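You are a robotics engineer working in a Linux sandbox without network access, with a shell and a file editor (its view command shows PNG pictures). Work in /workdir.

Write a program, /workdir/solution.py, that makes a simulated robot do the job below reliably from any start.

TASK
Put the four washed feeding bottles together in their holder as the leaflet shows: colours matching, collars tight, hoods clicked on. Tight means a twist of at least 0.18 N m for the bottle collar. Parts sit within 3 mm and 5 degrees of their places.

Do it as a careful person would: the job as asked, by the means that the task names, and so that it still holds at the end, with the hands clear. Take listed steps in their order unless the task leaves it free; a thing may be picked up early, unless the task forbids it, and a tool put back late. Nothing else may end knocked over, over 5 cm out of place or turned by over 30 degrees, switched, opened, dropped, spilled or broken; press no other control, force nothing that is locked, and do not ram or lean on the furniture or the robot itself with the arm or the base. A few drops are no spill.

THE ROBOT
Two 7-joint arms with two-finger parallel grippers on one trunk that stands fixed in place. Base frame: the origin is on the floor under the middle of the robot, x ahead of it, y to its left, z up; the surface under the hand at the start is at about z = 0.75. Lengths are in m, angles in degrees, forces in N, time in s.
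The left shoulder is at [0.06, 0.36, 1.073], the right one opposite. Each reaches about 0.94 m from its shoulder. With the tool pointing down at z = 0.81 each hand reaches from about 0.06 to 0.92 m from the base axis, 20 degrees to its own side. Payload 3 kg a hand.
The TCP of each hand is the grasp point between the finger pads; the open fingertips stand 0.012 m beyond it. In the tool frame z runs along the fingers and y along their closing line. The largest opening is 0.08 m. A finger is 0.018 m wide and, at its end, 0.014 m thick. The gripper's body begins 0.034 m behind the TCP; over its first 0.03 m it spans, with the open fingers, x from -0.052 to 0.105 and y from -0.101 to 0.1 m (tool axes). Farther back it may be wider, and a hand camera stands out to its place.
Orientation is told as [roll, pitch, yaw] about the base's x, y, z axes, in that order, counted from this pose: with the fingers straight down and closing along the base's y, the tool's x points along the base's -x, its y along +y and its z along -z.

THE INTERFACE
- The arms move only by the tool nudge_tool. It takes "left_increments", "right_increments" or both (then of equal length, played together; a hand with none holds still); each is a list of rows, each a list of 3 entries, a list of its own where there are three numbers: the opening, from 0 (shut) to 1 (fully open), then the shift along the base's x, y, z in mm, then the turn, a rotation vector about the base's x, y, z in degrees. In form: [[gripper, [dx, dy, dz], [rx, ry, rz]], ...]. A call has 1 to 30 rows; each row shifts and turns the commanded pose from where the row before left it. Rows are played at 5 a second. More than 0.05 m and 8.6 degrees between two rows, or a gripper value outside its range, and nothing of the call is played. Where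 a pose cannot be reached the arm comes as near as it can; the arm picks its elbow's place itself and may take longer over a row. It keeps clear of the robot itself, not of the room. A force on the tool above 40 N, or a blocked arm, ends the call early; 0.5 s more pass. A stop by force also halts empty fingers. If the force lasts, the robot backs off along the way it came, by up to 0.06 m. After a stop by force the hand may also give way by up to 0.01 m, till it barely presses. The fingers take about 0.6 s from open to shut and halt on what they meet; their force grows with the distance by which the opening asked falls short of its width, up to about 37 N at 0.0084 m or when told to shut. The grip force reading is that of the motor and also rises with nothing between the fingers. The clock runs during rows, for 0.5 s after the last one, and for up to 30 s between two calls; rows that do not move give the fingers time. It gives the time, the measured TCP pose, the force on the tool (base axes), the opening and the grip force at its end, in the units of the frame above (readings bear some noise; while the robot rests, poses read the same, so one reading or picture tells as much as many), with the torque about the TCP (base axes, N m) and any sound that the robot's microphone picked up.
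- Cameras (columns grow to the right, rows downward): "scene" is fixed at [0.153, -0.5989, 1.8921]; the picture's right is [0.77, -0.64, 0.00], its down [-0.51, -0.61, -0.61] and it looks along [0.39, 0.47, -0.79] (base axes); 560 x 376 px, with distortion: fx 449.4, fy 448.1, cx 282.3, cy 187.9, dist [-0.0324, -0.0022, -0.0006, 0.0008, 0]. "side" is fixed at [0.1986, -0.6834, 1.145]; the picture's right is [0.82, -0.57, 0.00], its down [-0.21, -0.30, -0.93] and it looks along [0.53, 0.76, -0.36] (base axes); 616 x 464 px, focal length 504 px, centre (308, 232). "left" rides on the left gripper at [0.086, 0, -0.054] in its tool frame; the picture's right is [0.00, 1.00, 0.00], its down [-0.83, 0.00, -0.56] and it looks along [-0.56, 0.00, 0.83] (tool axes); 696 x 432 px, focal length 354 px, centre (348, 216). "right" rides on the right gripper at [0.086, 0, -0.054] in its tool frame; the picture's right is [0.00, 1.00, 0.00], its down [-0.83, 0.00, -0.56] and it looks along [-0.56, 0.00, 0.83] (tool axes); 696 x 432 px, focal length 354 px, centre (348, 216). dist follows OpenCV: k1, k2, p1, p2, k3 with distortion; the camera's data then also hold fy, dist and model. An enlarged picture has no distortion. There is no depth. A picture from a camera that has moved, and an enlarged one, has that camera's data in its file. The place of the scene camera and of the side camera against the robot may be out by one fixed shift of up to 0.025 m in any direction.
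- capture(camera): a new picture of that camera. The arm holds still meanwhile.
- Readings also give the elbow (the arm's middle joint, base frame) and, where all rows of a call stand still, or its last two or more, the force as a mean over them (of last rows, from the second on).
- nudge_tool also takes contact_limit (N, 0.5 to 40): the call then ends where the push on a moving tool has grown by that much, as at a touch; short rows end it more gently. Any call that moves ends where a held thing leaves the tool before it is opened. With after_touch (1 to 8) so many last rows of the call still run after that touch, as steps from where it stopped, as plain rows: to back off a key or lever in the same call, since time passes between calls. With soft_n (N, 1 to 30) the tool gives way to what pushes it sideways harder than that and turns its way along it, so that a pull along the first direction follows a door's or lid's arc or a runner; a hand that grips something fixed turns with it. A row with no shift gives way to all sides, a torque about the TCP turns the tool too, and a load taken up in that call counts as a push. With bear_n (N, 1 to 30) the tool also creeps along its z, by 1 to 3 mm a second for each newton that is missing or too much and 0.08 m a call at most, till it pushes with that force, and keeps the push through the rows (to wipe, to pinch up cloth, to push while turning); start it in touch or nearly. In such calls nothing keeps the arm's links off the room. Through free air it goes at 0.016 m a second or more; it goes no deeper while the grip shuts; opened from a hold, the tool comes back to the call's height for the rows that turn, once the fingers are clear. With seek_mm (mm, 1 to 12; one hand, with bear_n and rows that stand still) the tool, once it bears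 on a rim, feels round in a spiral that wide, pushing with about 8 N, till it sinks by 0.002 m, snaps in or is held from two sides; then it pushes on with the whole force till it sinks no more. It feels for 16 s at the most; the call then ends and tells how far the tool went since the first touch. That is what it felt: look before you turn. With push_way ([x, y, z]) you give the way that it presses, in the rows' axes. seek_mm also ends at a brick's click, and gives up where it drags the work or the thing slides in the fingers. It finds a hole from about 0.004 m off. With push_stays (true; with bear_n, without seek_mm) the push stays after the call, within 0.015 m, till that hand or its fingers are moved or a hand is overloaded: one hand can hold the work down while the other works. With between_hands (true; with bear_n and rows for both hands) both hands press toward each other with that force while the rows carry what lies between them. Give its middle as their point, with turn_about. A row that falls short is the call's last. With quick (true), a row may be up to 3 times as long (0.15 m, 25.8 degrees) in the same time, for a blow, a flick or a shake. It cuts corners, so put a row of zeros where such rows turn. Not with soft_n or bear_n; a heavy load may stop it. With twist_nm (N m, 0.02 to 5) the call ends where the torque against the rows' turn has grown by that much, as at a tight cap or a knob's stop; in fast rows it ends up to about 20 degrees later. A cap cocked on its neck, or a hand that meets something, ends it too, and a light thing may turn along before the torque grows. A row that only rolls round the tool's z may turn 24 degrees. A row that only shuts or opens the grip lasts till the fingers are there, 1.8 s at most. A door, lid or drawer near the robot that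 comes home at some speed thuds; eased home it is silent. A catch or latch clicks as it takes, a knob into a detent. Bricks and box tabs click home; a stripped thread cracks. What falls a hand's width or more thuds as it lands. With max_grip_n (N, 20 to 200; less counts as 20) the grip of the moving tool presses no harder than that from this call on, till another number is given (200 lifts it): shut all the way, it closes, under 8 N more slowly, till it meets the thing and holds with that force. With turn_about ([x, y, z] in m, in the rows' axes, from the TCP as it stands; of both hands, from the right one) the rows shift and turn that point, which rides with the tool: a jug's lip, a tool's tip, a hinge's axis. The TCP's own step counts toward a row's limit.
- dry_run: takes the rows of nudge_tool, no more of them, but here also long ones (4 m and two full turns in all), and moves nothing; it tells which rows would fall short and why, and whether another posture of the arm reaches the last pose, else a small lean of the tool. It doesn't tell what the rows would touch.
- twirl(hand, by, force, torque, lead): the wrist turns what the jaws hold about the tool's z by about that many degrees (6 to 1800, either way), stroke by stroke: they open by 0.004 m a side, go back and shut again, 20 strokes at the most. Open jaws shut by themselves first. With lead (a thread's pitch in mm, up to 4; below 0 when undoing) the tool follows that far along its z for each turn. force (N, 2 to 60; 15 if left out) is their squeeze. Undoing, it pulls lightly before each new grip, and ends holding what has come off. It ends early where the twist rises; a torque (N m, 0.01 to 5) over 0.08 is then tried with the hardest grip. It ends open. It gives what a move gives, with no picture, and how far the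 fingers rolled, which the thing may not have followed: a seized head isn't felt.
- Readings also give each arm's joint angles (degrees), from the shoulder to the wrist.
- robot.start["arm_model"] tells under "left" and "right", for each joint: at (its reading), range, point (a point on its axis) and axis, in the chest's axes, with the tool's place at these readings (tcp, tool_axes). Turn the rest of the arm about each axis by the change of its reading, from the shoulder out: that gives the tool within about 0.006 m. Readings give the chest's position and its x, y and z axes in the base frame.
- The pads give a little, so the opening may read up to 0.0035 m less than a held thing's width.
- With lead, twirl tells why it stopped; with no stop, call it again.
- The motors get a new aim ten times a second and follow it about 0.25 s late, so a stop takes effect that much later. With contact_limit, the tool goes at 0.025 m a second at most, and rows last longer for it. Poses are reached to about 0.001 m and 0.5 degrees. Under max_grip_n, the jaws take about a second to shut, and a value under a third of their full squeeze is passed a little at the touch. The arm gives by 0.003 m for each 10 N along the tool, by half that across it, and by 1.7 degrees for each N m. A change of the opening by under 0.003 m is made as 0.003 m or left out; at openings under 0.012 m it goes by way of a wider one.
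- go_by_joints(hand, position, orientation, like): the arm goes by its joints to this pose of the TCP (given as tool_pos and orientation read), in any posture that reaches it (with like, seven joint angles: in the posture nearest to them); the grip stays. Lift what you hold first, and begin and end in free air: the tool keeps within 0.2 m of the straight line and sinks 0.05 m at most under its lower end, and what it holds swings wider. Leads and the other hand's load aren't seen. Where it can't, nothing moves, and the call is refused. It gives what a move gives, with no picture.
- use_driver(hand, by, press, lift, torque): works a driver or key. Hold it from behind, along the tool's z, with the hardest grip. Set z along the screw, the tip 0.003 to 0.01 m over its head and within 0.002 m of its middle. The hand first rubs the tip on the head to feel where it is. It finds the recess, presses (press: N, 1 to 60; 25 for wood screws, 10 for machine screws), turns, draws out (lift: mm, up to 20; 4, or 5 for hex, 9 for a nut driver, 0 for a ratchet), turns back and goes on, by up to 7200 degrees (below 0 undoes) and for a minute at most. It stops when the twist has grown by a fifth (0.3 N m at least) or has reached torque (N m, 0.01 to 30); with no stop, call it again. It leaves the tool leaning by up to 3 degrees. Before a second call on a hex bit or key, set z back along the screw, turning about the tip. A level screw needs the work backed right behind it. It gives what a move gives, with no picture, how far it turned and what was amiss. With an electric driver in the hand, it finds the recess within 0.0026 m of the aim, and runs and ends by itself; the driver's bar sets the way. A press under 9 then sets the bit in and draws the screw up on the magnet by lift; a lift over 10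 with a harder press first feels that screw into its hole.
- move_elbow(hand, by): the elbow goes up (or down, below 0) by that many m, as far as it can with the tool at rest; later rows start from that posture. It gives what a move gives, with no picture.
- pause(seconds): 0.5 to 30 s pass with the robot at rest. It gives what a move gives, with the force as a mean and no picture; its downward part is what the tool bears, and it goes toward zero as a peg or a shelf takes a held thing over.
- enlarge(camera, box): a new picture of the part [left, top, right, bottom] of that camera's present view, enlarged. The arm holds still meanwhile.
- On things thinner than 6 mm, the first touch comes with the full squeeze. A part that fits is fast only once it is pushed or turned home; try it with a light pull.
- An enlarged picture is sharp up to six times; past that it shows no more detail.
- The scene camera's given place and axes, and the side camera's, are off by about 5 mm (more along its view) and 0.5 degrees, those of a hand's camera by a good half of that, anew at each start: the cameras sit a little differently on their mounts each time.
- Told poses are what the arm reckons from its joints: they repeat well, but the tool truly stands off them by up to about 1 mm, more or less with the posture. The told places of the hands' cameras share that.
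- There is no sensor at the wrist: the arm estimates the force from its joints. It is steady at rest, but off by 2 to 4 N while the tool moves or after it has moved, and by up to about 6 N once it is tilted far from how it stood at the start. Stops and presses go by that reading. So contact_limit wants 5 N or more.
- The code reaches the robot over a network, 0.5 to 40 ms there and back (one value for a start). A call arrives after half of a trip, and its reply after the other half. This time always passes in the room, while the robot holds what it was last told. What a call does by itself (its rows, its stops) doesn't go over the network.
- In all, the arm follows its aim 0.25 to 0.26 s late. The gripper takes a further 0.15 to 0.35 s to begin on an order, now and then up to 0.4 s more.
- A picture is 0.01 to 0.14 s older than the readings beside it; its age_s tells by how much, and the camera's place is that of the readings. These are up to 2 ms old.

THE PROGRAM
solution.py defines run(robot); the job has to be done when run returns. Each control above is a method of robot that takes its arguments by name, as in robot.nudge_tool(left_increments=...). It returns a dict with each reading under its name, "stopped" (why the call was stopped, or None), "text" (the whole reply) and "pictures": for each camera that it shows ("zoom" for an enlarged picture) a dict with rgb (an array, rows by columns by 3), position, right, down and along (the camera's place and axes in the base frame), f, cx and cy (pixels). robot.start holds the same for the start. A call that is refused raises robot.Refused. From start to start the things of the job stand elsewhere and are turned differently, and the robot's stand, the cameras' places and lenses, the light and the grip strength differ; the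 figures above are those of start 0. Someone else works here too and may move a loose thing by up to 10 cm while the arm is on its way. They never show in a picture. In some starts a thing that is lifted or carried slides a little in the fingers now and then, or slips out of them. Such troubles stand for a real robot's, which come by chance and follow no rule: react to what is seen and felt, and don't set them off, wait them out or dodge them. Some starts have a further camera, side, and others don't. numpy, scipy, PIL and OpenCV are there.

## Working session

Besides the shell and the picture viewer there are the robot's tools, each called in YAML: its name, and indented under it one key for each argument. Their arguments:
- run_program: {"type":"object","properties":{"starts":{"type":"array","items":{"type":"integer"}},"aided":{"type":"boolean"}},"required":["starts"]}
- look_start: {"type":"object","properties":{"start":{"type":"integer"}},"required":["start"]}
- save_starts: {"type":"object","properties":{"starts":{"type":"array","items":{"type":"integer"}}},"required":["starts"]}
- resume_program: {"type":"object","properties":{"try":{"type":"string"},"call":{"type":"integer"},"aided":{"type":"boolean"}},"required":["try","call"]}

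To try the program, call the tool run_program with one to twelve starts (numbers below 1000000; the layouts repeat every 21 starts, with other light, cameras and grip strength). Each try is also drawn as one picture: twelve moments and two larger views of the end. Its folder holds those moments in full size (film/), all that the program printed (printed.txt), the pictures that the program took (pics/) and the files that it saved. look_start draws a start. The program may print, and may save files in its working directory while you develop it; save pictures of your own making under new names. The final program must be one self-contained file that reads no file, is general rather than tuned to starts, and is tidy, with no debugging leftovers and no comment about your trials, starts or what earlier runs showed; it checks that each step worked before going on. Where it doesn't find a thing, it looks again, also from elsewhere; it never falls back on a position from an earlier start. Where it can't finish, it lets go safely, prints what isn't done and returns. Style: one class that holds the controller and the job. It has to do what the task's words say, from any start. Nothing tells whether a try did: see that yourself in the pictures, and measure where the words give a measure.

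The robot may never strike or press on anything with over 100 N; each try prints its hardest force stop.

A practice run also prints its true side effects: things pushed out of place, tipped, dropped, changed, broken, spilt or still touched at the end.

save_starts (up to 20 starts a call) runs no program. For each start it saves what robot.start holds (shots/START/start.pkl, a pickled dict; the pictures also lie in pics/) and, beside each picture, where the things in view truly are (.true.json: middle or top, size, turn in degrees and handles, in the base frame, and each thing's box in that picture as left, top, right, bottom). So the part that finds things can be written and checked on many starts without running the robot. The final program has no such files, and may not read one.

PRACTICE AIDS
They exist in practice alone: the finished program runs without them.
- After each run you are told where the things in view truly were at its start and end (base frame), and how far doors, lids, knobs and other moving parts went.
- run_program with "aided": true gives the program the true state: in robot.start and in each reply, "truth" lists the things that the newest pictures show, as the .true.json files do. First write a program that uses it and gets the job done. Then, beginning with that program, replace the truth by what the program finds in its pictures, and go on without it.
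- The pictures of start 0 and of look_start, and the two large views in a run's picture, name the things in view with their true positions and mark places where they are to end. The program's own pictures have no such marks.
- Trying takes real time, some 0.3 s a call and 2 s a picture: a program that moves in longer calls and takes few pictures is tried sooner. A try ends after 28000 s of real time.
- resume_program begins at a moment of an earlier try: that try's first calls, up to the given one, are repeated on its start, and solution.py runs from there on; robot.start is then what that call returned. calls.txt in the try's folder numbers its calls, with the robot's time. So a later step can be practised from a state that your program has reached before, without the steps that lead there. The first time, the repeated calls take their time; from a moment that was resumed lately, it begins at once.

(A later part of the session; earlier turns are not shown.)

```bash
cd /workdir && cat src/b_vision.py
```

```text
TABLE, MAT, PLATE = .750, .758, .760        # heights of the table top, the mats and the holder's plate
BLOCK_TOP, BLOCK_PITCH = .826, .08          # height and spacing of the drying blocks
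RING_PITCH = .0782                          # spacing of the holder's rings
LEAFLET = .416, .31, np.radians(60)         # its width, length and lean
COLOURS = ('pink', 'blue', 'yellow', 'green')
TINTS = {'tube': 'white', 'teat': 'amber'}  # the parts that fit any bottle
CAMERA = np.array([.086, 0, -.054])         # the hand camera's place and line of sight in the tool frame
SIGHT = np.array([-.563, 0, .826])

# Every part is round: its section as (radius, height) in mm, and the tilts at which it may be found.
SECTIONS = {
    'ring': [(26, 0), (29.2, 0), (29.3, 24), (26, 24)],
    'bottle': [(0, 0), (23, 0), (24.9, 2.5), (24.9, 87.2), (23.9, 89.4), (18.5, 96), (18.5, 112), (14.8, 112), (14.8, 2), (0, 2)],
    'tube': [(0, 0), (4, 0), (4, 60), (12, 60), (14.5, 66), (17.5, 66), (17.5, 69), (7.5, 69), (7.5, 80.6), (6, 82), (0, 82)],
    'teat': [(0, 0), (18, 0), (18, 2.9), (12.5, 2.9), (12.5, 16.2), (11.6, 18), (5.8, 24.2), (5.3, 26), (5.7, 33),
             (4.7, 35.2), (2.3, 36.8), (0, 37.5)],
    'collar': [(0, 0), (24.6, 0), (24.6, 13), (21.6, 13), (21.6, 18.7), (20.6, 20), (13, 20), (13, 1), (0, 1)],
    'hood': [(22.5, 0), (24.3, 0), (24.3, 27), (16.3, 44.8), (13.2, 46.7), (0, 46.7), (0, 45), (15, 44), (22.5, 27)],
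}
TILTS = {'ring': [0], 'bottle': [0, 20, 45, 65, 90, 180], 'tube': [0, 78], 'teat': [0, 22, 112],
         'collar': [0, 15, 90, 180], 'hood': [0, 15, 90, 115, 180]}
LYING = {'bottle': 90, 'tube': 78, 'teat': 112, 'collar': 90, 'hood': 90}
FLOORS = {'ring': [PLATE], 'tube': [TABLE, MAT, MAT + 8 * MM]}

# Edges of a finger pad that the hand camera sees: both ends in mm from the pad's middle, and the way outward.
PAD_EDGES = [((9, 2, 9.1), (9, 8, 9.1), (0, 0, 1)), ((9, 9.25, -4), (9, 9.25, 7), (0, 1, 0)),
             ((-8.8, 3, -5.7), (-8.8, 7.5, -5.7), (-1, 0, 0)), ((-7, 8.4, -5.7), (6, 8.4, -5.7), (0, 1, 0))]

# For each colour: its range of hue, its least saturation, and the mix of L, a, b and chroma that is higher
# on such a part than around it.
PALETTE = {'pink': (310, 376, .15, (0, 1, -.3, 0)), 'blue': (200, 250, .22, (0, 0, -1, 0)),
           'green': (68, 160, .17, (0, -1, 0, 0)), 'yellow': (35, 62, .4, (0, -.3, 1, 0)),
           'amber': (27, 46, .38, (0, .5, 1, 0)), 'white': (0, 0, .25, (.45, 0, 0, -.3))}


def make_shape(section):
    corners = np.array(section, float) * MM
    sides = np.roll(corners, -1, 0) - corners
    solid = np.zeros((int(corners[:, 1].max() * 1e4) + 21, int(corners[:, 0].max() * 1e4) + 11), np.uint8)
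    cv2.fillPoly(solid, [np.round(corners * 1e4 + [0, 10]).astype(np.int32)], 1)
    body = np.zeros((600, 300), np.uint8)
    cv2.fillPoly(body, [np.round(corners / MM + [0, 200]).astype(np.int32)], 1)
    body = np.maximum.accumulate(body[:, ::-1], 1)[:, ::-1]
    gap = cv2.distanceTransform(1 - body, cv2.DIST_L2, 5) - cv2.distanceTransform(body.copy(), cv2.DIST_L2, 5)
    return Record(corners=corners, sides=sides, normals=unit(np.c_[sides[:, 1], -sides[:, 0]]), gap=gap * MM,
                  solid=cv2.erode(solid, np.ones((5, 5), np.uint8)) > 0, radius=corners[:, 0].max(),
                  height=corners[:, 1].max(), probes={})


SHAPES = {kind: make_shape(section) for kind, section in SECTIONS.items()}


def make_part(kind, colour, base, axis=UP):
    return Record(kind=kind, colour=colour, p=np.array(base, float), a=unit(axis), squash=np.eye(3), quality=0.)


def make_box(centre, axes, half):
    corners = centre + box_corners(-np.array(half), half) @ axes
    return Record(kind='box', p=np.array(centre), axes=axes, half=np.array(half), corners=corners)


def box_corners(low, high):
    return np.array(np.meshgrid(*zip(low, high))).reshape(3, -1).T


def middle(part):
    return part.p + part.a * SHAPES[part.kind].height / 2


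def depth_below(kind, a):
    """How far a part with this axis reaches down from its base point."""
    r, z = SHAPES[kind].corners.T
    return np.max(r * np.hypot(a[..., :1], a[..., 1:2]) - z * a[..., 2:], axis=-1)


def gap_to(part, points):
    """Distance of points from the surface of a part or box, below zero inside it."""
    d = points - part.p
    if part.kind == 'box':
        beyond = np.abs(d @ part.axes.T) - part.half
        return np.linalg.norm(np.maximum(beyond, 0), axis=-1) + np.minimum(beyond.max(-1), 0)
    z = d @ part.a
    r = np.sqrt(np.maximum(np.einsum('...i,...i', d, d) - z * z, 0))
    return SHAPES[part.kind].gap[np.clip(z / MM + 200.5, 0, 599).astype(int), np.minimum(r / MM + .5, 299).astype(int)]


def pierces(shape, points, ways, steps):
    """Whether rays in a part's own frame pass through its material."""
    Q = points[:, None] + ways[:, None] * steps[..., None]
    r = np.minimum(np.hypot(Q[..., 0], Q[..., 1]) * 1e4, shape.solid.shape[1] - 1).astype(int)
    return shape.solid[np.clip(Q[..., 2] * 1e4 + 10, 0, shape.solid.shape[0] - 1).astype(int), r].any(1)


def contour(shape, out, up, spacing):
    """The edges of a shape seen from (out, 0, up): points, tangents, normals, and which lie on its silhouette."""
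    rows = []
    for (r, z), side, before, after in zip(shape.corners, shape.sides, np.roll(shape.normals, 1, 0), shape.normals):
        count = int(2 * np.pi * r / spacing)
        angle = (np.arange(count) + .5) * 2 * np.pi / max(count, 1)
        lit0, lit1 = (n[0] * (out * np.cos(angle) - r) + n[1] * (up - z) > 0 for n in (before, after))
        rim = (lit0 != lit1) & (before[0] * after[1] > before[1] * after[0])
        keep = rim | (lit0 & lit1 & (before @ after < .8))
        rows.append(np.broadcast_arrays(r, z, angle[keep], *unit(before + after), 0, rim[keep]))
        grazing = (after[0] * r - after[1] * (up - z)) / (after[0] * out + 1e-12)
        if after[0] > .05 and abs(grazing) < 1:
            count = round(np.linalg.norm(side) / spacing)
            s = (np.arange(count) + .5) / max(count, 1)
            rows += [np.broadcast_arrays(r + s * side[0], z + s * side[1], sign * np.arccos(grazing), *after, 1, 1)
                     for sign in (1, -1)]
    r, z, angle, nr, nz, straight, rim = np.hstack(rows)
    c, s = np.cos(angle), np.sin(angle)
    P, N = np.c_[r * c, r * s, z], np.c_[nr * c, nr * s, nz]
    T = np.where(straight[:, None] > 0, np.c_[-nz * c, -nz * s, nr], np.c_[-s, c, 0 * c])
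    ways = unit([out, 0, up] - P)
    steps = np.r_[np.arange(.8, 6, .7), np.arange(6, 30, 1.5), np.arange(30, 1e3 * shape.height + 25, 3)] * MM
    seen = ~pierces(shape, P, ways, steps)
    P, T, N, ways = P[seen], T[seen], N[seen], ways[seen]
    outward = unit(np.cross(T, ways))
    return P, outward * np.sign(np.sum(outward * N, 1))[:, None], T, (rim[seen] > 0) & ~pierces(shape, P, -ways, steps)


def facing(a, to_eye):
    """Axes of a part with z along a and x toward the eye, as rows."""
    x = unit(to_eye - np.sum(to_eye * a, -1, keepdims=True) * a + 1e-9)
    return np.stack([x, np.cross(a, x), a], -2)


def outline(part, eye, spacing):
    """The part's edges as seen from the eye, in the base frame."""
    axes = facing(part.a, eye - part.p)
    out, _, up = axes @ (eye - part.p)
    P, N, T, silhouette = contour(SHAPES[part.kind], out, up, spacing)
    return part.p + P @ axes @ part.squash, N @ axes, T @ axes, silhouette


def hidden(points, eye, parts):
    """Which points lie behind one of the parts or boxes."""
    behind, ways, far = np.zeros(len(points), bool), unit(eye - points), np.linalg.norm(eye - points, axis=1)
    for part in parts:
        if part.kind == 'box':
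            ends = [(k * part.half - (points - part.p) @ part.axes.T) / (ways @ part.axes.T + 1e-9) for k in (-1, 1)]
            behind |= np.maximum(np.min(ends, 0).max(1), MM) < np.minimum(np.max(ends, 0).min(1), far)
            continue
        shape, to_part = SHAPES[part.kind], middle(part) - points
        along, size = np.sum(to_part * ways, 1), np.hypot(shape.radius, shape.height / 2)
        near = (np.linalg.norm(to_part - along[:, None] * ways, axis=1) < size) & (along > -size) & (along < far + size)
        if near.any():
            axes = np.vstack([across(part.a), part.a]).T
            steps = np.clip(along[near, None] + np.arange(-size, size, 1.5 * MM), 1.5 * MM, far[near, None])
            behind[near] |= pierces(shape, (points[near] - part.p) @ axes, ways[near] @ axes, steps)
    return behind


def make_view(picture, lens, tool, opening):
    """A picture of a hand camera, with the colour balance and mounting error in lens, taken at this tool pose."""
    rgb = picture['rgb']
    if picture.get('dist') is not None:
        K = np.array([[picture['f'], 0, picture['cx']], [0, picture.get('fy', picture['f']), picture['cy']], [0, 0, 1]])
        rgb = cv2.undistort(rgb, K, np.array(picture['dist']), None, K + np.diag([0, K[0, 0] - K[1, 1], 0]))
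    view = Record(rgb=rgb, lens=lens, tool=tool, opening=opening, f=picture['f'], told=np.array(picture['position']),
                  centre=np.array([picture['cx'], picture['cy']]) - .5,
                  told_axes=turn(rotvec(np.array([picture['right'], picture['down'], picture['along']]))))
    develop(view)
    return view


def develop(view):
    """Work out what follows from a view's picture and lens."""
    rgb = cv2.GaussianBlur(view.rgb.astype(np.float32) / 255 * view.lens.gain.astype(np.float32), (0, 0), .8).clip(0, 1)
    view.lab, view.hsv, view.tint = cv2.cvtColor(rgb, cv2.COLOR_RGB2Lab), cv2.cvtColor(rgb, cv2.COLOR_RGB2HSV), [None]
    aim(view)
    view.clear = np.zeros(rgb.shape[:2], np.uint8)
    view.clear[3:-3, 3:-3] = 1
    for sign in (1, -1):
        pad = box_corners([-11, -.5, -11], [11, 15.5, 14])
        for finger in (pad, np.vstack([box_corners([-11, 8, -9], [11, 16, -8]), box_corners([-12, 8, -34], [12, 29, -27])])):
            points = (finger * MM + [0, view.opening / 2, 0]) * [1, sign, 1]
            blot(view.clear, view, view.tool[0] + points @ view.tool[1].T)


def aim(view):
    view.eye = view.told + view.lens.shift @ view.told_axes
    view.axes = turn(-view.lens.twist) @ view.told_axes


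def project(view, points):
    Q = (points - view.eye) @ view.axes.T
    return Q[..., :2] / np.maximum(Q[..., 2:], .01) * view.f + view.centre


def blot(mask, view, points):
    cv2.fillConvexPoly(mask, cv2.convexHull(np.round(project(view, points)).clip(-9999, 9999).astype(np.int32)), 0)


def sample(image, pixels, smooth=cv2.INTER_NEAREST):
    """The image's values at these pixels, zero outside it."""
    flat = pixels.reshape(-1, 2).astype(np.float32)
    padded = np.vstack([flat, np.zeros((-len(flat) % 1024 + 1024, 2), np.float32)]).reshape(-1, 1024, 2)
    values = cv2.remap(image, padded, None, smooth).reshape(-1, *image.shape[2:])
    return values[:len(flat)].reshape(pixels.shape[:-1] + image.shape[2:])


def colour_map(view, colour):
    """For each pixel: the colour's strength, and whether its hue and saturation fit."""
    if view.tint[0] != colour:
        low, high, least, mix = PALETTE[colour]
        hue, saturation, _ = cv2.split(view.hsv)
        strength = np.dstack([view.lab, np.hypot(view.lab[..., 1], view.lab[..., 2])]) @ np.float32(mix)
        fits = ((hue - low) % 360 < high - low) & (saturation > least) if high else saturation < least
        view.tint = colour, np.dstack([strength, fits.astype(np.float32)])
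    return view.tint[1]


def unexplained(view, parts):
    """Mask of the pixels that show neither the fingers nor one of the parts or boxes."""
    mask = view.clear.copy()
    angle = np.linspace(0, 2 * np.pi, 16, endpoint=False)
    for part in parts:
        if part.kind == 'box':
            blot(mask, view, part.corners)
            continue
        circle = np.c_[np.cos(angle), np.sin(angle)] @ across(part.a)
        rims = [part.p + z * part.a + r * circle for r, z in SHAPES[part.kind].corners]
        for first, second in zip(rims, rims[1:]):
            blot(mask, view, np.vstack([first, second]))
    return mask


def probes(shape, elevation, distance):
    """Pairs of points just inside and outside a shape's silhouette, counted from its middle."""
    if (elevation, distance) not in shape.probes:
        angle, far = np.radians(elevation * 8 + 4), .1 * 1.5 ** distance
        P, N, _, silhouette = contour(shape, far * np.sin(angle), far * np.cos(angle) + shape.height / 2, 2 * MM)
        pick = np.flatnonzero(silhouette)
        pick = pick[np.linspace(0, len(pick) - 1, 48).astype(int)]
        P = P[pick] - UP * shape.height / 2
        shape.probes[elevation, distance] = np.float32(np.vstack([P - 2 * MM * N[pick], P + 2 * MM * N[pick]]))
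    return shape.probes[elevation, distance]


def match(kind, colour, views, masks, middles, axes):
    """For rows of poses: how well a silhouette of that colour shows there, from 0 to 1."""
    total, seen = np.zeros(len(middles)), np.full(len(middles), .25)
    for view, mask in zip(views, masks):
        image = np.dstack([colour_map(view, colour), mask.astype(np.float32)])
        to_eye = view.eye - middles
        far = np.linalg.norm(to_eye, axis=1)
        pixels = project(view, middles)
        inside = np.all(np.abs(pixels - view.centre) < view.centre + 10, 1)
        elevation = np.minimum(np.degrees(np.arccos(np.clip(np.sum(to_eye * axes, 1) / far, -1, 1))) // 8, 21)
        group = np.where(inside, elevation * 10 + np.round(np.log(far / .1) / np.log(1.5)).clip(0, 5), -1).astype(int)
        for key in np.unique(group[inside]):
            rows = group == key
            Q = probes(SHAPES[kind], *divmod(key, 10)) @ np.float32(facing(axes[rows], to_eye[rows]) @ view.axes.T)
            Q -= np.float32(to_eye[rows] @ view.axes.T)[:, None]
            inner, outer = np.split(sample(image, Q[..., :2] / Q[..., 2:] * view.f + np.float32(view.centre)), 2, 1)
            visible = inner[..., 2] * outer[..., 2]
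            total[rows] += np.mean(visible * inner[..., 1] * np.clip((inner[..., 0] - outer[..., 0]) / 10, 0, 1), 1)
            seen[rows] += np.mean(visible, 1)
    return total / seen


def grid(centre, reach, step):
    x, y = (np.arange(-r, r + step / 2, step) for r in np.broadcast_to(reach, 2))
    return np.stack(np.meshgrid(x + centre[0], y + centre[1], indexing='ij'), -1)


def at_height(xy, z):
    return np.concatenate([xy, np.full(xy.shape[:-1] + (1,), z)], -1)


def mosaic(views, masks, images, points):
    """The mean over the views of what their images show at these points, and how many views see each."""
    total = count = 0
    for view, mask, image in zip(views, masks, images):
        values = sample(np.dstack([image * mask, mask]).astype(np.float32), project(view, points))
        total, count = total + values[..., 0], count + values[..., 1]
    return total / np.maximum(count, 1), count


def standing_out(view, colour):
    """Where a patch of the colour, no bigger than a part, stands out from what lies around it."""
    strength, fits = cv2.split(colour_map(view, colour))
< truncated lines 284-364 >
...rength = sample(colour_map(view, colour), line, cv2.INTER_LINEAR)[..., 0]
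        sure *= np.where(silhouette[:, None] & (strength[:, 4:] > strength[:, :-4] + 2), .3, 1)
    best = np.argmax(sure * peak ** .3 * np.exp(-.5 * (place / spread) ** 2), 1)[:, None]
    return np.take_along_axis(place, best, 1)[:, 0], np.take_along_axis(sure, best, 1)[:, 0]


def best_shift(view, colour, pixels, normals, reach, inset):
    """The shift of a silhouette in the picture, within reach (pixels), at which it best meets its colour."""
    shifts = grid((0, 0), reach, max(1., inset / 2)).reshape(-1, 1, 2)
    inner, outer = (sample(colour_map(view, colour), pixels + shifts + k * inset * normals) for k in (-1, 1))
    scores = np.mean(inner[..., 1] * np.clip((inner[..., 0] - outer[..., 0]) / 12, 0, 1), 1)
    scores *= 1 - .1 * np.sum(shifts[:, 0] ** 2, 1) / reach ** 2
    near = np.linalg.norm(shifts[:, 0] - shifts[scores.argmax(), 0], axis=1) < 2 * inset
    weights = near * np.maximum(scores - .9 * scores.max(), 0) + 1e-9
    return weights @ shifts[:, 0] / weights.sum(), scores.max()


def measure(view, colour, points, outward, tangents, silhouette, spread, reach=0.):
    """Edge equations of model points in a view: the way that each would move its edge, the offset (m) and a weight."""
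    pixels = project(view, points)
    scale = view.f / ((points - view.eye) @ view.axes[2])
    normals = unit(project(view, points + tangents * 1e-4) - pixels)[:, ::-1] * [1, -1]
    normals *= np.sign(np.sum((project(view, points + outward * 1e-4) - pixels) * normals, 1))[:, None]
    ways = normals @ view.axes[:2] - np.outer(np.sum(normals * (pixels - view.centre), 1) / view.f, view.axes[2])
    if reach:
        edge = slice(None, None, 1 + silhouette.sum() // 80)
        shift, score = best_shift(view, colour, pixels[silhouette][edge], normals[silhouette][edge],
                                  reach * scale.mean(), 1.6 * MM * scale.mean())
        return ways, normals @ shift / scale, np.full(len(points), score ** 3)
    width = max(spread * scale.mean(), .8)
    offsets, sure = edge_offsets(view, colour, pixels, normals, silhouette, width)
    return ways, offsets / scale, sure / (1 + (offsets / width) ** 2) ** 2


def pad_edges(view):
    """Edges of the black finger pads, which mark the tool frame in the picture."""
    rows = [[(point * MM + [0, view.opening / 2, 0]) * mirror, np.multiply(outward, mirror), unit(np.subtract(b, a)) * mirror]
            for a, b, outward in PAD_EDGES for point in np.linspace(a, b, 12) for mirror in ([1, 1, 1], [1, -1, 1])]
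    points, outward, tangents = np.swapaxes(rows, 0, 1) @ view.tool[1].T
    return view.tool[0] + points, outward, tangents, np.zeros(len(points), bool)


def visible_edges(part, view, others):
    """The part's edges that neither the fingers nor other things hide, or None if too few show."""
    far = np.linalg.norm(view.eye - middle(part))
    if np.any(np.abs(project(view, middle(part)) - view.centre) > view.centre + view.f * .03 / far):
        return None
    edges = outline(part, view.eye, max(MM, far / 150))
    keep = sample(view.clear, project(view, edges[0])) > 0
    keep &= ~hidden(edges[0], view.eye, [other for other in others if other is not part])
    return [column[keep] for column in edges] if edges[3][keep].sum() >= 10 else None


def shift_parts(parts, shift, twist, pivot):
    for part in parts:
        part.p, part.a = pivot + shift + turn(twist) @ (part.p - pivot), turn(twist) @ part.a


def fit(groups, views, around=(), reach=0., doubt=(30, 30, 30, 40, 40, 40), frame=None, lenses=()):
    """Move each rigid group of parts till its edges meet those in the views; correct the given lenses as well.

    reach is how far off the groups may be at first. doubt tells the errors to expect in their place (mm) and
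    turn (degrees), in the base axes about their middles, or else in the frame, which is a place and its axes.
    """
    count, parts = len(groups), sum(groups, [])
    pivots = [frame[0] if frame else np.mean([middle(part) for part in group], 0) for group in groups]
    firm = np.kron(np.eye(2), frame[1] if frame else np.eye(3)) / np.r_[np.multiply(doubt[:3], MM), np.radians(doubt[3:])]
    stiffness = block_diag(*[firm @ firm.T] * count, *[np.diag([.005 ** -2] * 3 + [.005 ** -2] * 3)] * len(lenses))
    moved = np.concatenate([np.zeros(6 * count)] + [np.r_[lens.shift, lens.twist] for lens in lenses])
    for stage in [[(reach, 2.5), (.6 * reach, 2.5)]] * bool(reach) + [[(0, 1.5), (0, 1)], [(0, .7), (0, .5), (0, .35), (0, .35)]]:
        sightings = [(view, i, part, visible_edges(part, view, [*parts, *around]))
                     for view in views for i in range(count) for part in groups[i]]
        sightings += [(view, None, None, pad_edges(view)) for view in views if lenses]
        sightings = [sighting for sighting in sightings if sighting[3]]
        for coarse, spread in stage:
            H, g, support = stiffness.copy(), -stiffness @ moved, {id(part): np.zeros(2) for part in parts}
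            for view, i, part, edges in sightings:
                ways, offsets, weights = measure(view, part and part.colour, *edges, spread * MM, coarse * bool(part))
                J = np.zeros((len(ways), len(moved) // 6, 6))
                if part:
                    J[:, i] = np.c_[ways, np.cross(edges[0] - pivots[i], ways)]
                    support[id(part)] += np.sum(weights * (.5 + .5 * edges[3])), np.sum(.5 + .5 * edges[3])
                for k in [k for k, lens in enumerate(lenses) if lens is view.lens]:
                    J[:, count + k] = -np.c_[ways @ view.axes.T, np.cross(edges[0] - view.eye, ways) @ view.axes.T]
                J, weights = J.reshape(len(ways), -1), weights / np.sum((edges[0] - view.eye) ** 2 * 1e-4, 1)
                H += J.T @ (J * weights[:, None])
                g += J.T @ (weights * offsets)
            step = np.linalg.solve(H, g).reshape(-1, 2, 3)
            moved += step.ravel()
            for view, i, part, edges in sightings:
                if part:
                    edges[0] = pivots[i] + step[i, 0] + (edges[0] - pivots[i]) @ turn(step[i, 1]).T
            for i in range(count):
                shift_parts(groups[i], *step[i], pivots[i])
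                pivots[i] = pivots[i] + step[i, 0]
            for lens, (shift, twist) in zip(lenses, moved.reshape(-1, 2, 3)[count:].copy()):
                lens.shift, lens.twist = shift, twist
            for view in views:
                aim(view)
    for part in parts:
        part.quality = support[id(part)][0] / (support[id(part)][1] + 5)


def refine(part, views, around, reach, doubt):
    """Fit one part, starting from several tilts as well as from its own pose."""
    half, others = SHAPES[part.kind].height / 2, [thing for thing in around if thing is not part]
    axes = [part.a, part.a, *unit(part.a + np.vstack([across(part.a), -across(part.a)]) * min(.33, .006 / half))]
    trials = [make_part(part.kind, part.colour, middle(part) - a * half, a) for a in axes + [UP] * int(part.a[2] > .8)]
    for trial in trials:
        fit([[trial]], views, others, reach * (trial is not trials[0]), doubt)
    best = max(trials, key=lambda trial: trial.quality + .05 * (trial.a[2] > .9995) + .02 * (trial is trials[0]))
    part.p, part.a, part.quality = best.p, best.a, best.quality


def fit_held(hold, view):
    """The part between the pads as the view shows it. It may have slid or swung there, but not across the pads."""
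    (p, R), trials = view.tool, []
    for reach, slide, swing in [(0, 0, 0)] + [(3, slide, swing) for slide in (0, 4, 9) for swing in (0, -.13, .13)]:
        flat = R @ turn([0, swing, 0]) * [1, 0, 1]
        part = make_part(hold.kind, hold.colour, p + flat @ (hold.p - slide * MM * UP @ R), flat @ hold.a)
        if hold.grip.ask:
            part.squash = np.eye(3) - max(1 - view.opening / hold.grip.width, 0) * np.outer(R[:, 1], R[:, 1])
        fit([[part]], [view], (), reach * MM, (3, .4, 3, 1, 6, 1), (p, R))
        trials.append((part.quality - np.linalg.norm(middle(part) - p - R @ middle(hold)) / .1, part))
    return max(trials, key=lambda trial: trial[0])[1]


def showing(part, views, around):
    """How well the part's silhouette shows in the views at its supposed place."""
    masks = [unexplained(view, [thing for thing in around if thing is not part and
                                np.linalg.norm(view.eye - thing.p) < np.linalg.norm(view.eye - part.p)]) for view in views]
    return match(part.kind, part.colour, views, masks, middle(part)[None], part.a[None])[0]


def row_of_rings(anchors):
    """The feet of the four rings, from what was found for each colour; None unless three of them agree."""
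    best, most = None, 2
    for (i, first), (j, second) in permutations([pair for pair in enumerate(anchors) if pair[1]], 2):
        row = at_height(first.p[:2] + np.outer(np.arange(4) - i, unit((second.p - first.p)[:2] / (j - i))) * RING_PITCH, PLATE)
        count = sum(max(0, 1 - (np.linalg.norm((anchor.p - foot)[:2]) / .02) ** 2) for anchor, foot in zip(anchors, row) if anchor)
        if count > most:
            best, most = row, count
    return best


def balance(views):
    """Colour gains that make the whitest things in these views neutral."""
    pixels = np.vstack([view.rgb[::4, ::4].reshape(-1, 3) for view in views]).astype(float)
    pixels = pixels[pixels.max(1) < 250]
    white = np.median(pixels[pixels.min(1) >= np.percentile(pixels.min(1), 97)], 0)
    return white.mean() / white


def pad_shift(views):
    """Roughly how far the camera of these views sits from its told place, by where the black pads show."""
    view, light = views[0], np.log(np.mean([view.lab[..., 0] for view in views], 0) + 5)
    (points, outward, _, _), best = pad_edges(view), np.zeros(3)
    for step in (1.2 * MM, .3 * MM):
        shifts = best + step * np.stack(np.meshgrid(*map(np.arange, (-7, -7, -14), (8, 8, 15))), -1).reshape(-1, 1, 3)
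        inner, outer = (sample(light, project(view, points + k * (step + .3 * MM) * outward - shifts @ view.axes))
                        for k in (-1, 1))
        best = shifts[np.mean(np.clip(outer - inner, 0, .8) - .1 * inner, 1).argmax(), 0]
    return view.lens.shift + best


def leaflet_corners(x, y, yaw):
    """Corners of the leaflet's face, for rows of places of its lower edge."""
    width, length, lean = LEAFLET
    foot, back, left = at_height(np.stack([x, y], -1), TABLE), heading(yaw), heading(yaw + np.pi / 2) * width / 2
    rise = length * (back * np.cos(lean) + UP * np.sin(lean))
    return np.stack([foot + left, foot - left, foot - left + rise, foot + left + rise], -2)


def find_leaflet(views, holder):
    """The leaflet on its stand behind the holder, as a box."""
    best, span = np.r_[holder[:2] + [.23, 0], 0], np.array([.11, .16, .4])
    for _ in range(3):
        places = best + span * np.stack(np.meshgrid(*[np.linspace(-1, 1, 15)] * 3), -1).reshape(-1, 3)
        corners, scores = leaflet_corners(*places.T), 0
        sides = np.roll(corners, -1, 1) - corners
        edges = (corners + np.linspace(.04, .8, 10)[:, None, None, None] * sides)[:, :, [0, 1, 3]]
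        inward = unit(np.roll(sides, -1, 1))[:, [0, 1, 3]] * (3 * MM + span[0] / 14)
        for view in views:
            image = np.dstack([colour_map(view, 'white'), view.clear.astype(np.float32)])
            inner, outer = (sample(image, project(view, edges + k * inward)) for k in (1, -1))
            paper = inner[..., 1] * np.clip((inner[..., 0] - outer[..., 0]) / 12, 0, 1)
            scores += np.sum(inner[..., 2] * outer[..., 2] * (paper - .3), (0, 2))
        best, span = places[scores.argmax()], span / 3
    corners = leaflet_corners(*best)
    axes = unit([corners[1] - corners[0], corners[3] - corners[0]])
    axes = np.vstack([axes, np.cross(*axes)])
    return make_box(corners.mean(0) - .06 * axes[2], axes, (LEAFLET[0] / 2, LEAFLET[1] / 2, .06))


def find_holes(views, masks, centre, reach):
    """Places that may be drying blocks, told by the dark hole in the grey top of each."""
    holes = []
    for view in views:
        size = 1 + 2 * int(view.f * 7 * MM / (view.eye[2] - BLOCK_TOP))
        top = cv2.morphologyEx(view.lab[..., 0], cv2.MORPH_CLOSE, np.ones((size, size), np.uint8))
        holes.append((view.lab[..., 0] < .55 * top) & (top > 15))
    xy = grid(centre, reach, MM * 1.5)
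    share, seen = mosaic(views, masks, holes, at_height(xy, BLOCK_TOP))
    score, found = (cv2.blur(share, (4, 4)) - cv2.blur(share, (13, 13))) * (seen > 1.5), []
    while score.max() > .4:
        found.append(xy.reshape(-1, 2)[score.argmax()])
        score[np.linalg.norm(xy - found[-1], axis=2) < .02] = 0
    return found


def row_of_blocks(places):
    """The drying blocks as boxes: the row of four that meets most of these places, or all such rows."""
    rows, places = [], at_height(np.reshape(places, (-1, 2)), (MAT + BLOCK_TOP) / 2)
    for first, second in permutations(places, 2):
        way, steps = unit(second - first), np.linalg.norm(second - first) / BLOCK_PITCH
        if steps > .5 and abs(steps - round(steps)) < .06:
            for lead in range(4 - round(steps)):
                row = first + np.outer(np.arange(4) - lead, way) * BLOCK_PITCH
                rows.append((np.sum(np.linalg.norm(row[:, None] - places, axis=2).min(1) < 6 * MM), row, way))
    blocks, most = [], max([row[0] for row in rows], default=0)
    for count, row, way in rows:
        for place in row:
            if count == most and all(gap_to(block, place) > 0 for block in blocks):
                blocks.append(make_box(place, np.array([way, np.cross(UP, way), UP]), (.012, .012, BLOCK_TOP - place[2])))
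    return blocks


def map_floor(views, masks, centre):
    """A map of the table that tells bare wood from mats and whatever else is not."""
    wood = [(np.abs(view.hsv[..., 0] - 35) < 13) & (view.hsv[..., 1] > .17) for view in views]
    xy = grid(centre, (.4, .75), 2 * MM)
    share, seen = mosaic(views, masks, wood, at_height(xy, TABLE + 4 * MM))
    nearest = ndimage.distance_transform_edt(seen < .5, return_distances=False, return_indices=True)
    bare = ndimage.binary_opening(share[tuple(nearest)] > .5, iterations=2)
    covered = ndimage.binary_dilation(ndimage.binary_opening(~bare, iterations=4), iterations=1)
    return Record(xy=xy, bare=bare & (seen > .5), height=np.where(covered, MAT, TABLE))


def floor_under(floor, points):
    cells = np.clip((points[..., :2] - floor.xy[0, 0]) / (2 * MM) + .5, 0, np.array(floor.height.shape) - 1).astype(int)
    return floor.height[cells[..., 0], cells[..., 1]]


def holder_base(rings):
    """The plate under the rings, as a box."""
    row = unit((rings[0].p - rings[-1].p) * [1, 1, 0])
    centre = at_height(np.mean([ring.p[:2] for ring in rings], 0), TABLE + 5 * MM)
    return make_box(centre, np.array([np.cross(row, UP), row, UP]), (.04, .153, .005))
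```

```bash
cd /workdir && cat src/c_planning.py
```

```text
STEPS = ('bottle', 'tube', 'teat', 'collar', 'hood')
SEATS = {'bottle': 0, 'tube': .046, 'teat': .115, 'collar': .101, 'hood': .1145}     # heights above the ring's foot
THREAD = .0055                              # how far a collar goes down its thread
HOVER = .07                                 # height over a grip from which the hand looks at it
COLLAR_GRIP = .1215                         # TCP height above the ring's foot at which the palm clears the teat
SIDE_POSTURE = np.radians([8, 40, 1, 109, -139, 66, -16])       # of an arm that holds a bottle from the side


def make_grip(low, first, last, width, ask):
    """A way to take a part, in mm: how low on its axis the pads may go, the stretch that they bear on, the width
    there and the opening to ask for."""
    return Record(low=low * MM, stretch=np.arange(first, last) * MM, width=width * MM, ask=ask * MM,
                  clear=(width + 12) * MM)


GRIPS = {'ring': [make_grip(5, 0, 24, 58.6, 0)], 'bottle': [make_grip(74, 10, 87, 50, 0)],
         'tube': [make_grip(71, 69, 81, 15, 0), make_grip(28, 0, 60, 8, 0)], 'teat': [make_grip(4.6, 3, 17, 25, 23)],
         'collar': [make_grip(2.5, 0, 13, 49.2, 0)], 'hood': [make_grip(8, 0, 27, 48.6, 46.5)]}


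def holds_of(kind):
    """The ways in which a part may sit between the pads: its base point and axis in the tool frame."""
    holds = []
    for grip in GRIPS[kind]:
        for slant in np.radians(np.arange(-135, 136, 15)):
            a = np.array([np.sin(slant), 0, -np.cos(slant)])
            holds.append(Record(kind=kind, grip=grip, a=a, p=-a * (grip.low + MM * (12 * abs(a[2]) + 9 * abs(a[0])))))
    return holds


HOLDS = {kind: holds_of(kind) for kind in GRIPS}


def hand_balls(opening, hold=None):
    """The hand and what it holds as balls in the tool frame: rows of x, y, z and radius. The pads come first."""
    half = opening / MM / 2
    balls = [(x, s * (half + y), z, 0) for z in (12, 3, -6) for x in (-9, 0, 9) for y in (0, 14) for s in (1, -1)]
    balls += [(x, s * (half + y), z, 0) for y, z in ((4, -15), (18, -15), (4, -25), (22, -25), (26, -33))
              for x in (-10, 0, 10) for s in (1, -1)]
    for y in np.linspace(-94, 94, 14):
        side = np.interp(abs(y), [60, 94], [22, 16])
        balls += [(x, y, -42, 8) for x in np.linspace(-side, side, 4)]
        balls += [(x, y, z, 8) for x in np.linspace(-side, side, 2 + (abs(y) > 90)) for z in (-58, -75, -92)]
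    balls += [(-40, y, z, 12) for y in (-6, 6) for z in (-53, -68, -82)]
    balls += [(91, y, -60, 17) for y in (-6, 6)] + [(74, 0, -69, 8), (58, 0, -77, 8), (42, 0, -86, 8)]
    balls += [(x, y, -125, 28) for x in (-10, 10) for y in (-62, 62)] + [(0, 0, z, 45) for z in (-140, -170, -200, -230)]
    balls = np.array(balls) * MM
    if hold:
        shape = SHAPES[hold.kind]
        heights = np.linspace(0, shape.height, 2 + int(shape.height / shape.radius))
        balls = np.vstack([balls, np.c_[hold.p + np.outer(heights, hold.a), np.full(len(heights), shape.radius)]])
    return balls


def placed(balls, p, R):
    """The centres of the balls for rows of tool poses."""
    return p[:, None] + balls[:, :3] @ R.swapaxes(1, 2)


def clearance(centres, radii, things, lifts=(0,)):
    """For rows of balls, raised by each of the lifts: their least distance from the things, up to 3 cm."""
    gap = np.full(len(centres), .03)
    for thing in things:
        near = np.nonzero(gap_to(thing, centres) - radii < .03)
        for lift in lifts:
            np.minimum.at(gap, near[0], gap_to(thing, centres[near] + lift * UP) - radii[near[1]])
    return gap


def headroom(centres, radii, floor):
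    """For rows of balls: their least height over the table and the mats."""
    return np.min(centres[..., 2] - radii - floor_under(floor, centres), 1)


def tool_poses(hold, goal, R, floor):
    """Tool poses all round the goal that put the hold onto it, the first nearest to R, with the fingertips kept
    off the table; and how far each was raised for that."""
    R = turn(np.outer(np.radians(np.arange(0, 360, 15)), goal.a)) @ least_turn(R @ hold.a, goal.a) @ R
    p = goal.p - R @ hold.p
    tips = np.vstack([hand_balls(opening)[:12] for opening in (hold.grip.clear, hold.grip.width)])
    raised = np.maximum(2 * MM - headroom(placed(tips, p, R), 0, floor), 0)
    return p + np.outer(raised, UP), R, raised


def pad_contact(grip, part, p, R):
    """For rows of tool poses: along what length the pads would bear on the part."""
    line = (part.p + np.outer(grip.stretch, part.a) - p[:, None]) @ R
    return MM * np.sum((np.abs(line[..., 0]) < 8.5 * MM) & (np.abs(line[..., 2] - 3 * MM) < 8.5 * MM), 1)


def strain(arm, p, R, things, seed=None):
    """For rows of tool poses: a cost that grows near the arm's limits, infinite where the arm can't come down
    to the pose or its wrist meets something."""
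    q, reached, places = inverse(arm, np.vstack([p, p + .12 * UP]), np.vstack([R, R]), seed)
    wrist, elbow = places[:len(p), 5], places[:len(p), 3]
    centres = np.stack([places[:len(p), 6], wrist, .7 * wrist + .3 * elbow], 1)
    free = (clearance(centres, np.array([.055, .06, .06]), things) > 5 * MM) & (centres[..., 2].min(1) > TABLE + .06)
    room = np.degrees(np.minimum(q - arm.limits[:, 0] - np.radians([0, 0, 0, 28, 0, 0, 0]), arm.limits[:, 1] - q)).min(1)
    return np.where(free & reached.reshape(2, -1).all(0), 8 / room.reshape(2, -1).min(0), np.inf)


def rate(arm, p, R, opening, things, own, floor, seed=None):
    """For rows of tool poses that the hand comes straight down to: their cost, infinite where it can't be done.
    The own things are those that it works on, and may come closer to."""
    balls, cost, lifts = hand_balls(opening), np.full(len(p), np.inf), (0, .01, .022, .036, .052, .07)
    centres, radii = placed(balls, p, R), balls[:, 3]
    gap = np.minimum(clearance(centres, radii, things, lifts), clearance(centres, radii, own, lifts) + 6 * MM)
    gap = np.minimum(gap, 4 * headroom(centres, radii, floor))
    free = gap > 2.5 * MM
    if free.any():
        cost[free] = 10 * MM / gap[free] + strain(arm, p[free], R[free], things + own, seed)
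    return cost


def screened(goal, p, R, things):
    """For rows of tool poses: what share of the goal the camera misses while the hand hovers over the pose."""
    eyes = (p + HOVER * UP + R @ CAMERA)[:, None]
    ways = goal.p + np.outer([.1, .5, .9], goal.a * SHAPES[goal.kind].height) - eyes
    lines = eyes[:, None] + ways[:, :, None] * np.linspace(.05, .9, 14)[:, None]
    blocked = clearance(lines.reshape(-1, 14, 3), np.zeros(14), things).reshape(-1, 3) < 3 * MM
    return np.mean(blocked | (np.sum(unit(ways) * (R @ SIGHT)[:, None], 2) < np.cos(np.radians(29))), 1)


def approaches(arm, holds, goal, things, own, floor, R=DOWNWARD):
    """For each hold: the tool poses all round the goal, and their costs."""
    p, R, raised = (np.array(column) for column in zip(*[tool_poses(hold, goal, R, floor) for hold in holds]))
    tilt, cost = tilt_of(-R[..., 2]), np.full(raised.shape, np.inf)
    fair = (tilt < 78) & (np.linalg.norm(p - arm.point[1], axis=2) < 1)
    for grip in GRIPS[goal.kind]:
        rows = fair & np.array([hold.grip is grip for hold in holds])[:, None]
        rows[rows] = pad_contact(grip, goal, p[rows], R[rows]) > 4.5 * MM
        if rows.any():
            cost[rows] = rate(arm, p[rows], R[rows], grip.clear, things, own, floor)
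    rows = cost < np.inf
    cost[rows] += 5 * screened(goal, p[rows], R[rows], things) ** 2
    crossing = np.maximum(-arm.side * p[..., 1] - .1, 0)
    return p, R, cost + (tilt / 40) ** 2 + raised / (3 * MM) + crossing / .1


def side_poses(stack, angles):
    """Poses of the hand that holds a bottle from the side, coming along these headings (degrees)."""
    R = tool_axes(angles + 180, 87)
    return at_height(stack[1 if len(stack) > 1 else 0].p[:2] - 4 * MM * R[:, :2, 2], stack[0].p[2] + .052), R


def stance(arms, stacks, colour, things, floor):
    """How one hand best holds a bottle from the side while the other turns its collar: the cost, that hand and
    its heading."""
    row = stacks[COLOURS[0]][0].p - stacks[COLOURS[-1]][0].p
    angles = np.degrees(np.arctan2(-row[0], row[1])) + np.array([0., -3, 3, -6, 6])
    top = np.tile(stacks[colour][0].p + COLLAR_GRIP * UP, (2 * len(angles), 1))
    own, best = sum(stacks.values(), []), (np.inf, None, None)
    for hand in SIDE:
        cost = strain(arms[OTHER[hand]], top, tool_axes(np.r_[angles + 192, angles + 168]), []).reshape(2, -1).max(0)
        if cost.min() < np.inf:
            cost += rate(arms[hand], *side_poses(stacks[colour], angles), .066, things, own, floor, SIDE_POSTURE)
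        if cost.min() < best[0]:
            best = cost.min(), hand, angles[cost.argmin()]
    return best


def plate_outline(rings):
    """Points round the edge of the holder's plate."""
    plate, angle = holder_base(rings), np.linspace(0, 2 * np.pi, 24, endpoint=False)
    circle = .04 * np.c_[np.cos(angle), np.sin(angle), 0 * angle]
    return plate.p + np.vstack([circle + [0, y, 0] for y in np.linspace(-.113, .113, 9)]) @ plate.axes


def stack_up(ring, kinds):
    """A ring with these parts in their places."""
    return [ring] + [make_part(kind, TINTS.get(kind, ring.colour), ring.p + SEATS[kind] * UP) for kind in kinds]


def holder_shift(arms, rings, loose, fixtures, floor):
    """The least slide and turn of the holder after which both hands can work on every bottle, or None."""
    centre, moves = np.mean([ring.p for ring in rings], 0), []
    for shift in at_height(grid((0, 0), 4, 1).reshape(-1, 2) / 100, 0):
        moves += [(shift, twist * UP) for twist in np.radians(np.arange(-20, 21, 4)) if np.linalg.norm(shift) < .042]
    moves.sort(key=lambda move: np.hypot(np.linalg.norm(move[0]), .12 * move[1][2]))
    rim, order, best = plate_outline(rings), list(COLOURS), (np.inf, None)
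    room = min(8 * MM, clearance(rim[None], np.zeros(len(rim)), loose + fixtures)[0] - MM)
    for shift, twist in moves:
        path = np.array([centre + s * shift + (rim - centre) @ turn(s * twist).T for s in (.5, 1)])
        if (clearance(path, np.zeros(len(rim)), loose + fixtures).min() < room
                or np.sum(floor_under(floor, path[1]) > TABLE) > np.sum(floor_under(floor, rim) > TABLE)):
            continue
        stacks = {ring.colour: stack_up(make_part('ring', ring.colour, ring.p), ('bottle', 'teat')) for ring in rings}
        shift_parts(sum(stacks.values(), []), shift, twist, centre)
        worst = 0
        for colour in order:
            worst = max(worst, stance(arms, stacks, colour, fixtures, floor)[0])
            if worst >= best[0]:
                order.sort(key=lambda other: other != colour)
                break
        else:
            best = worst, (shift, twist)
            if worst < 2.2:
                break
    return best[1]


def free_spots(floor, things, near, radius):
    """Places of bare table with room for a thing of this radius, the nearest to a point first."""
    room = ndimage.distance_transform_edt(floor.bare)[::10, ::10] * 2 * MM
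    points = at_height(floor.xy[::10, ::10][room > radius + .015], TABLE)
    points = points[clearance(points[:, None] + .02 * UP, np.array([radius]), things) > .025]
    spots = []
    for point in points[np.argsort(np.linalg.norm(points - near, axis=1))]:
        if len(spots) < 14 and all(np.linalg.norm(point - spot) > .05 for spot in spots):
            spots.append(point)
    return spots


def resting(part, spot, tilt, angle):
    """The part as it would rest on the table with its middle over the spot, its top tilted toward a heading."""
    a = heading(np.float64(angle)) * np.sin(np.radians(tilt)) + UP * np.cos(np.radians(tilt))
    base = spot - a * [1, 1, 0] * SHAPES[part.kind].height / 2 + UP * depth_below(part.kind, a)
    return make_part(part.kind, part.colour, base, a)
```

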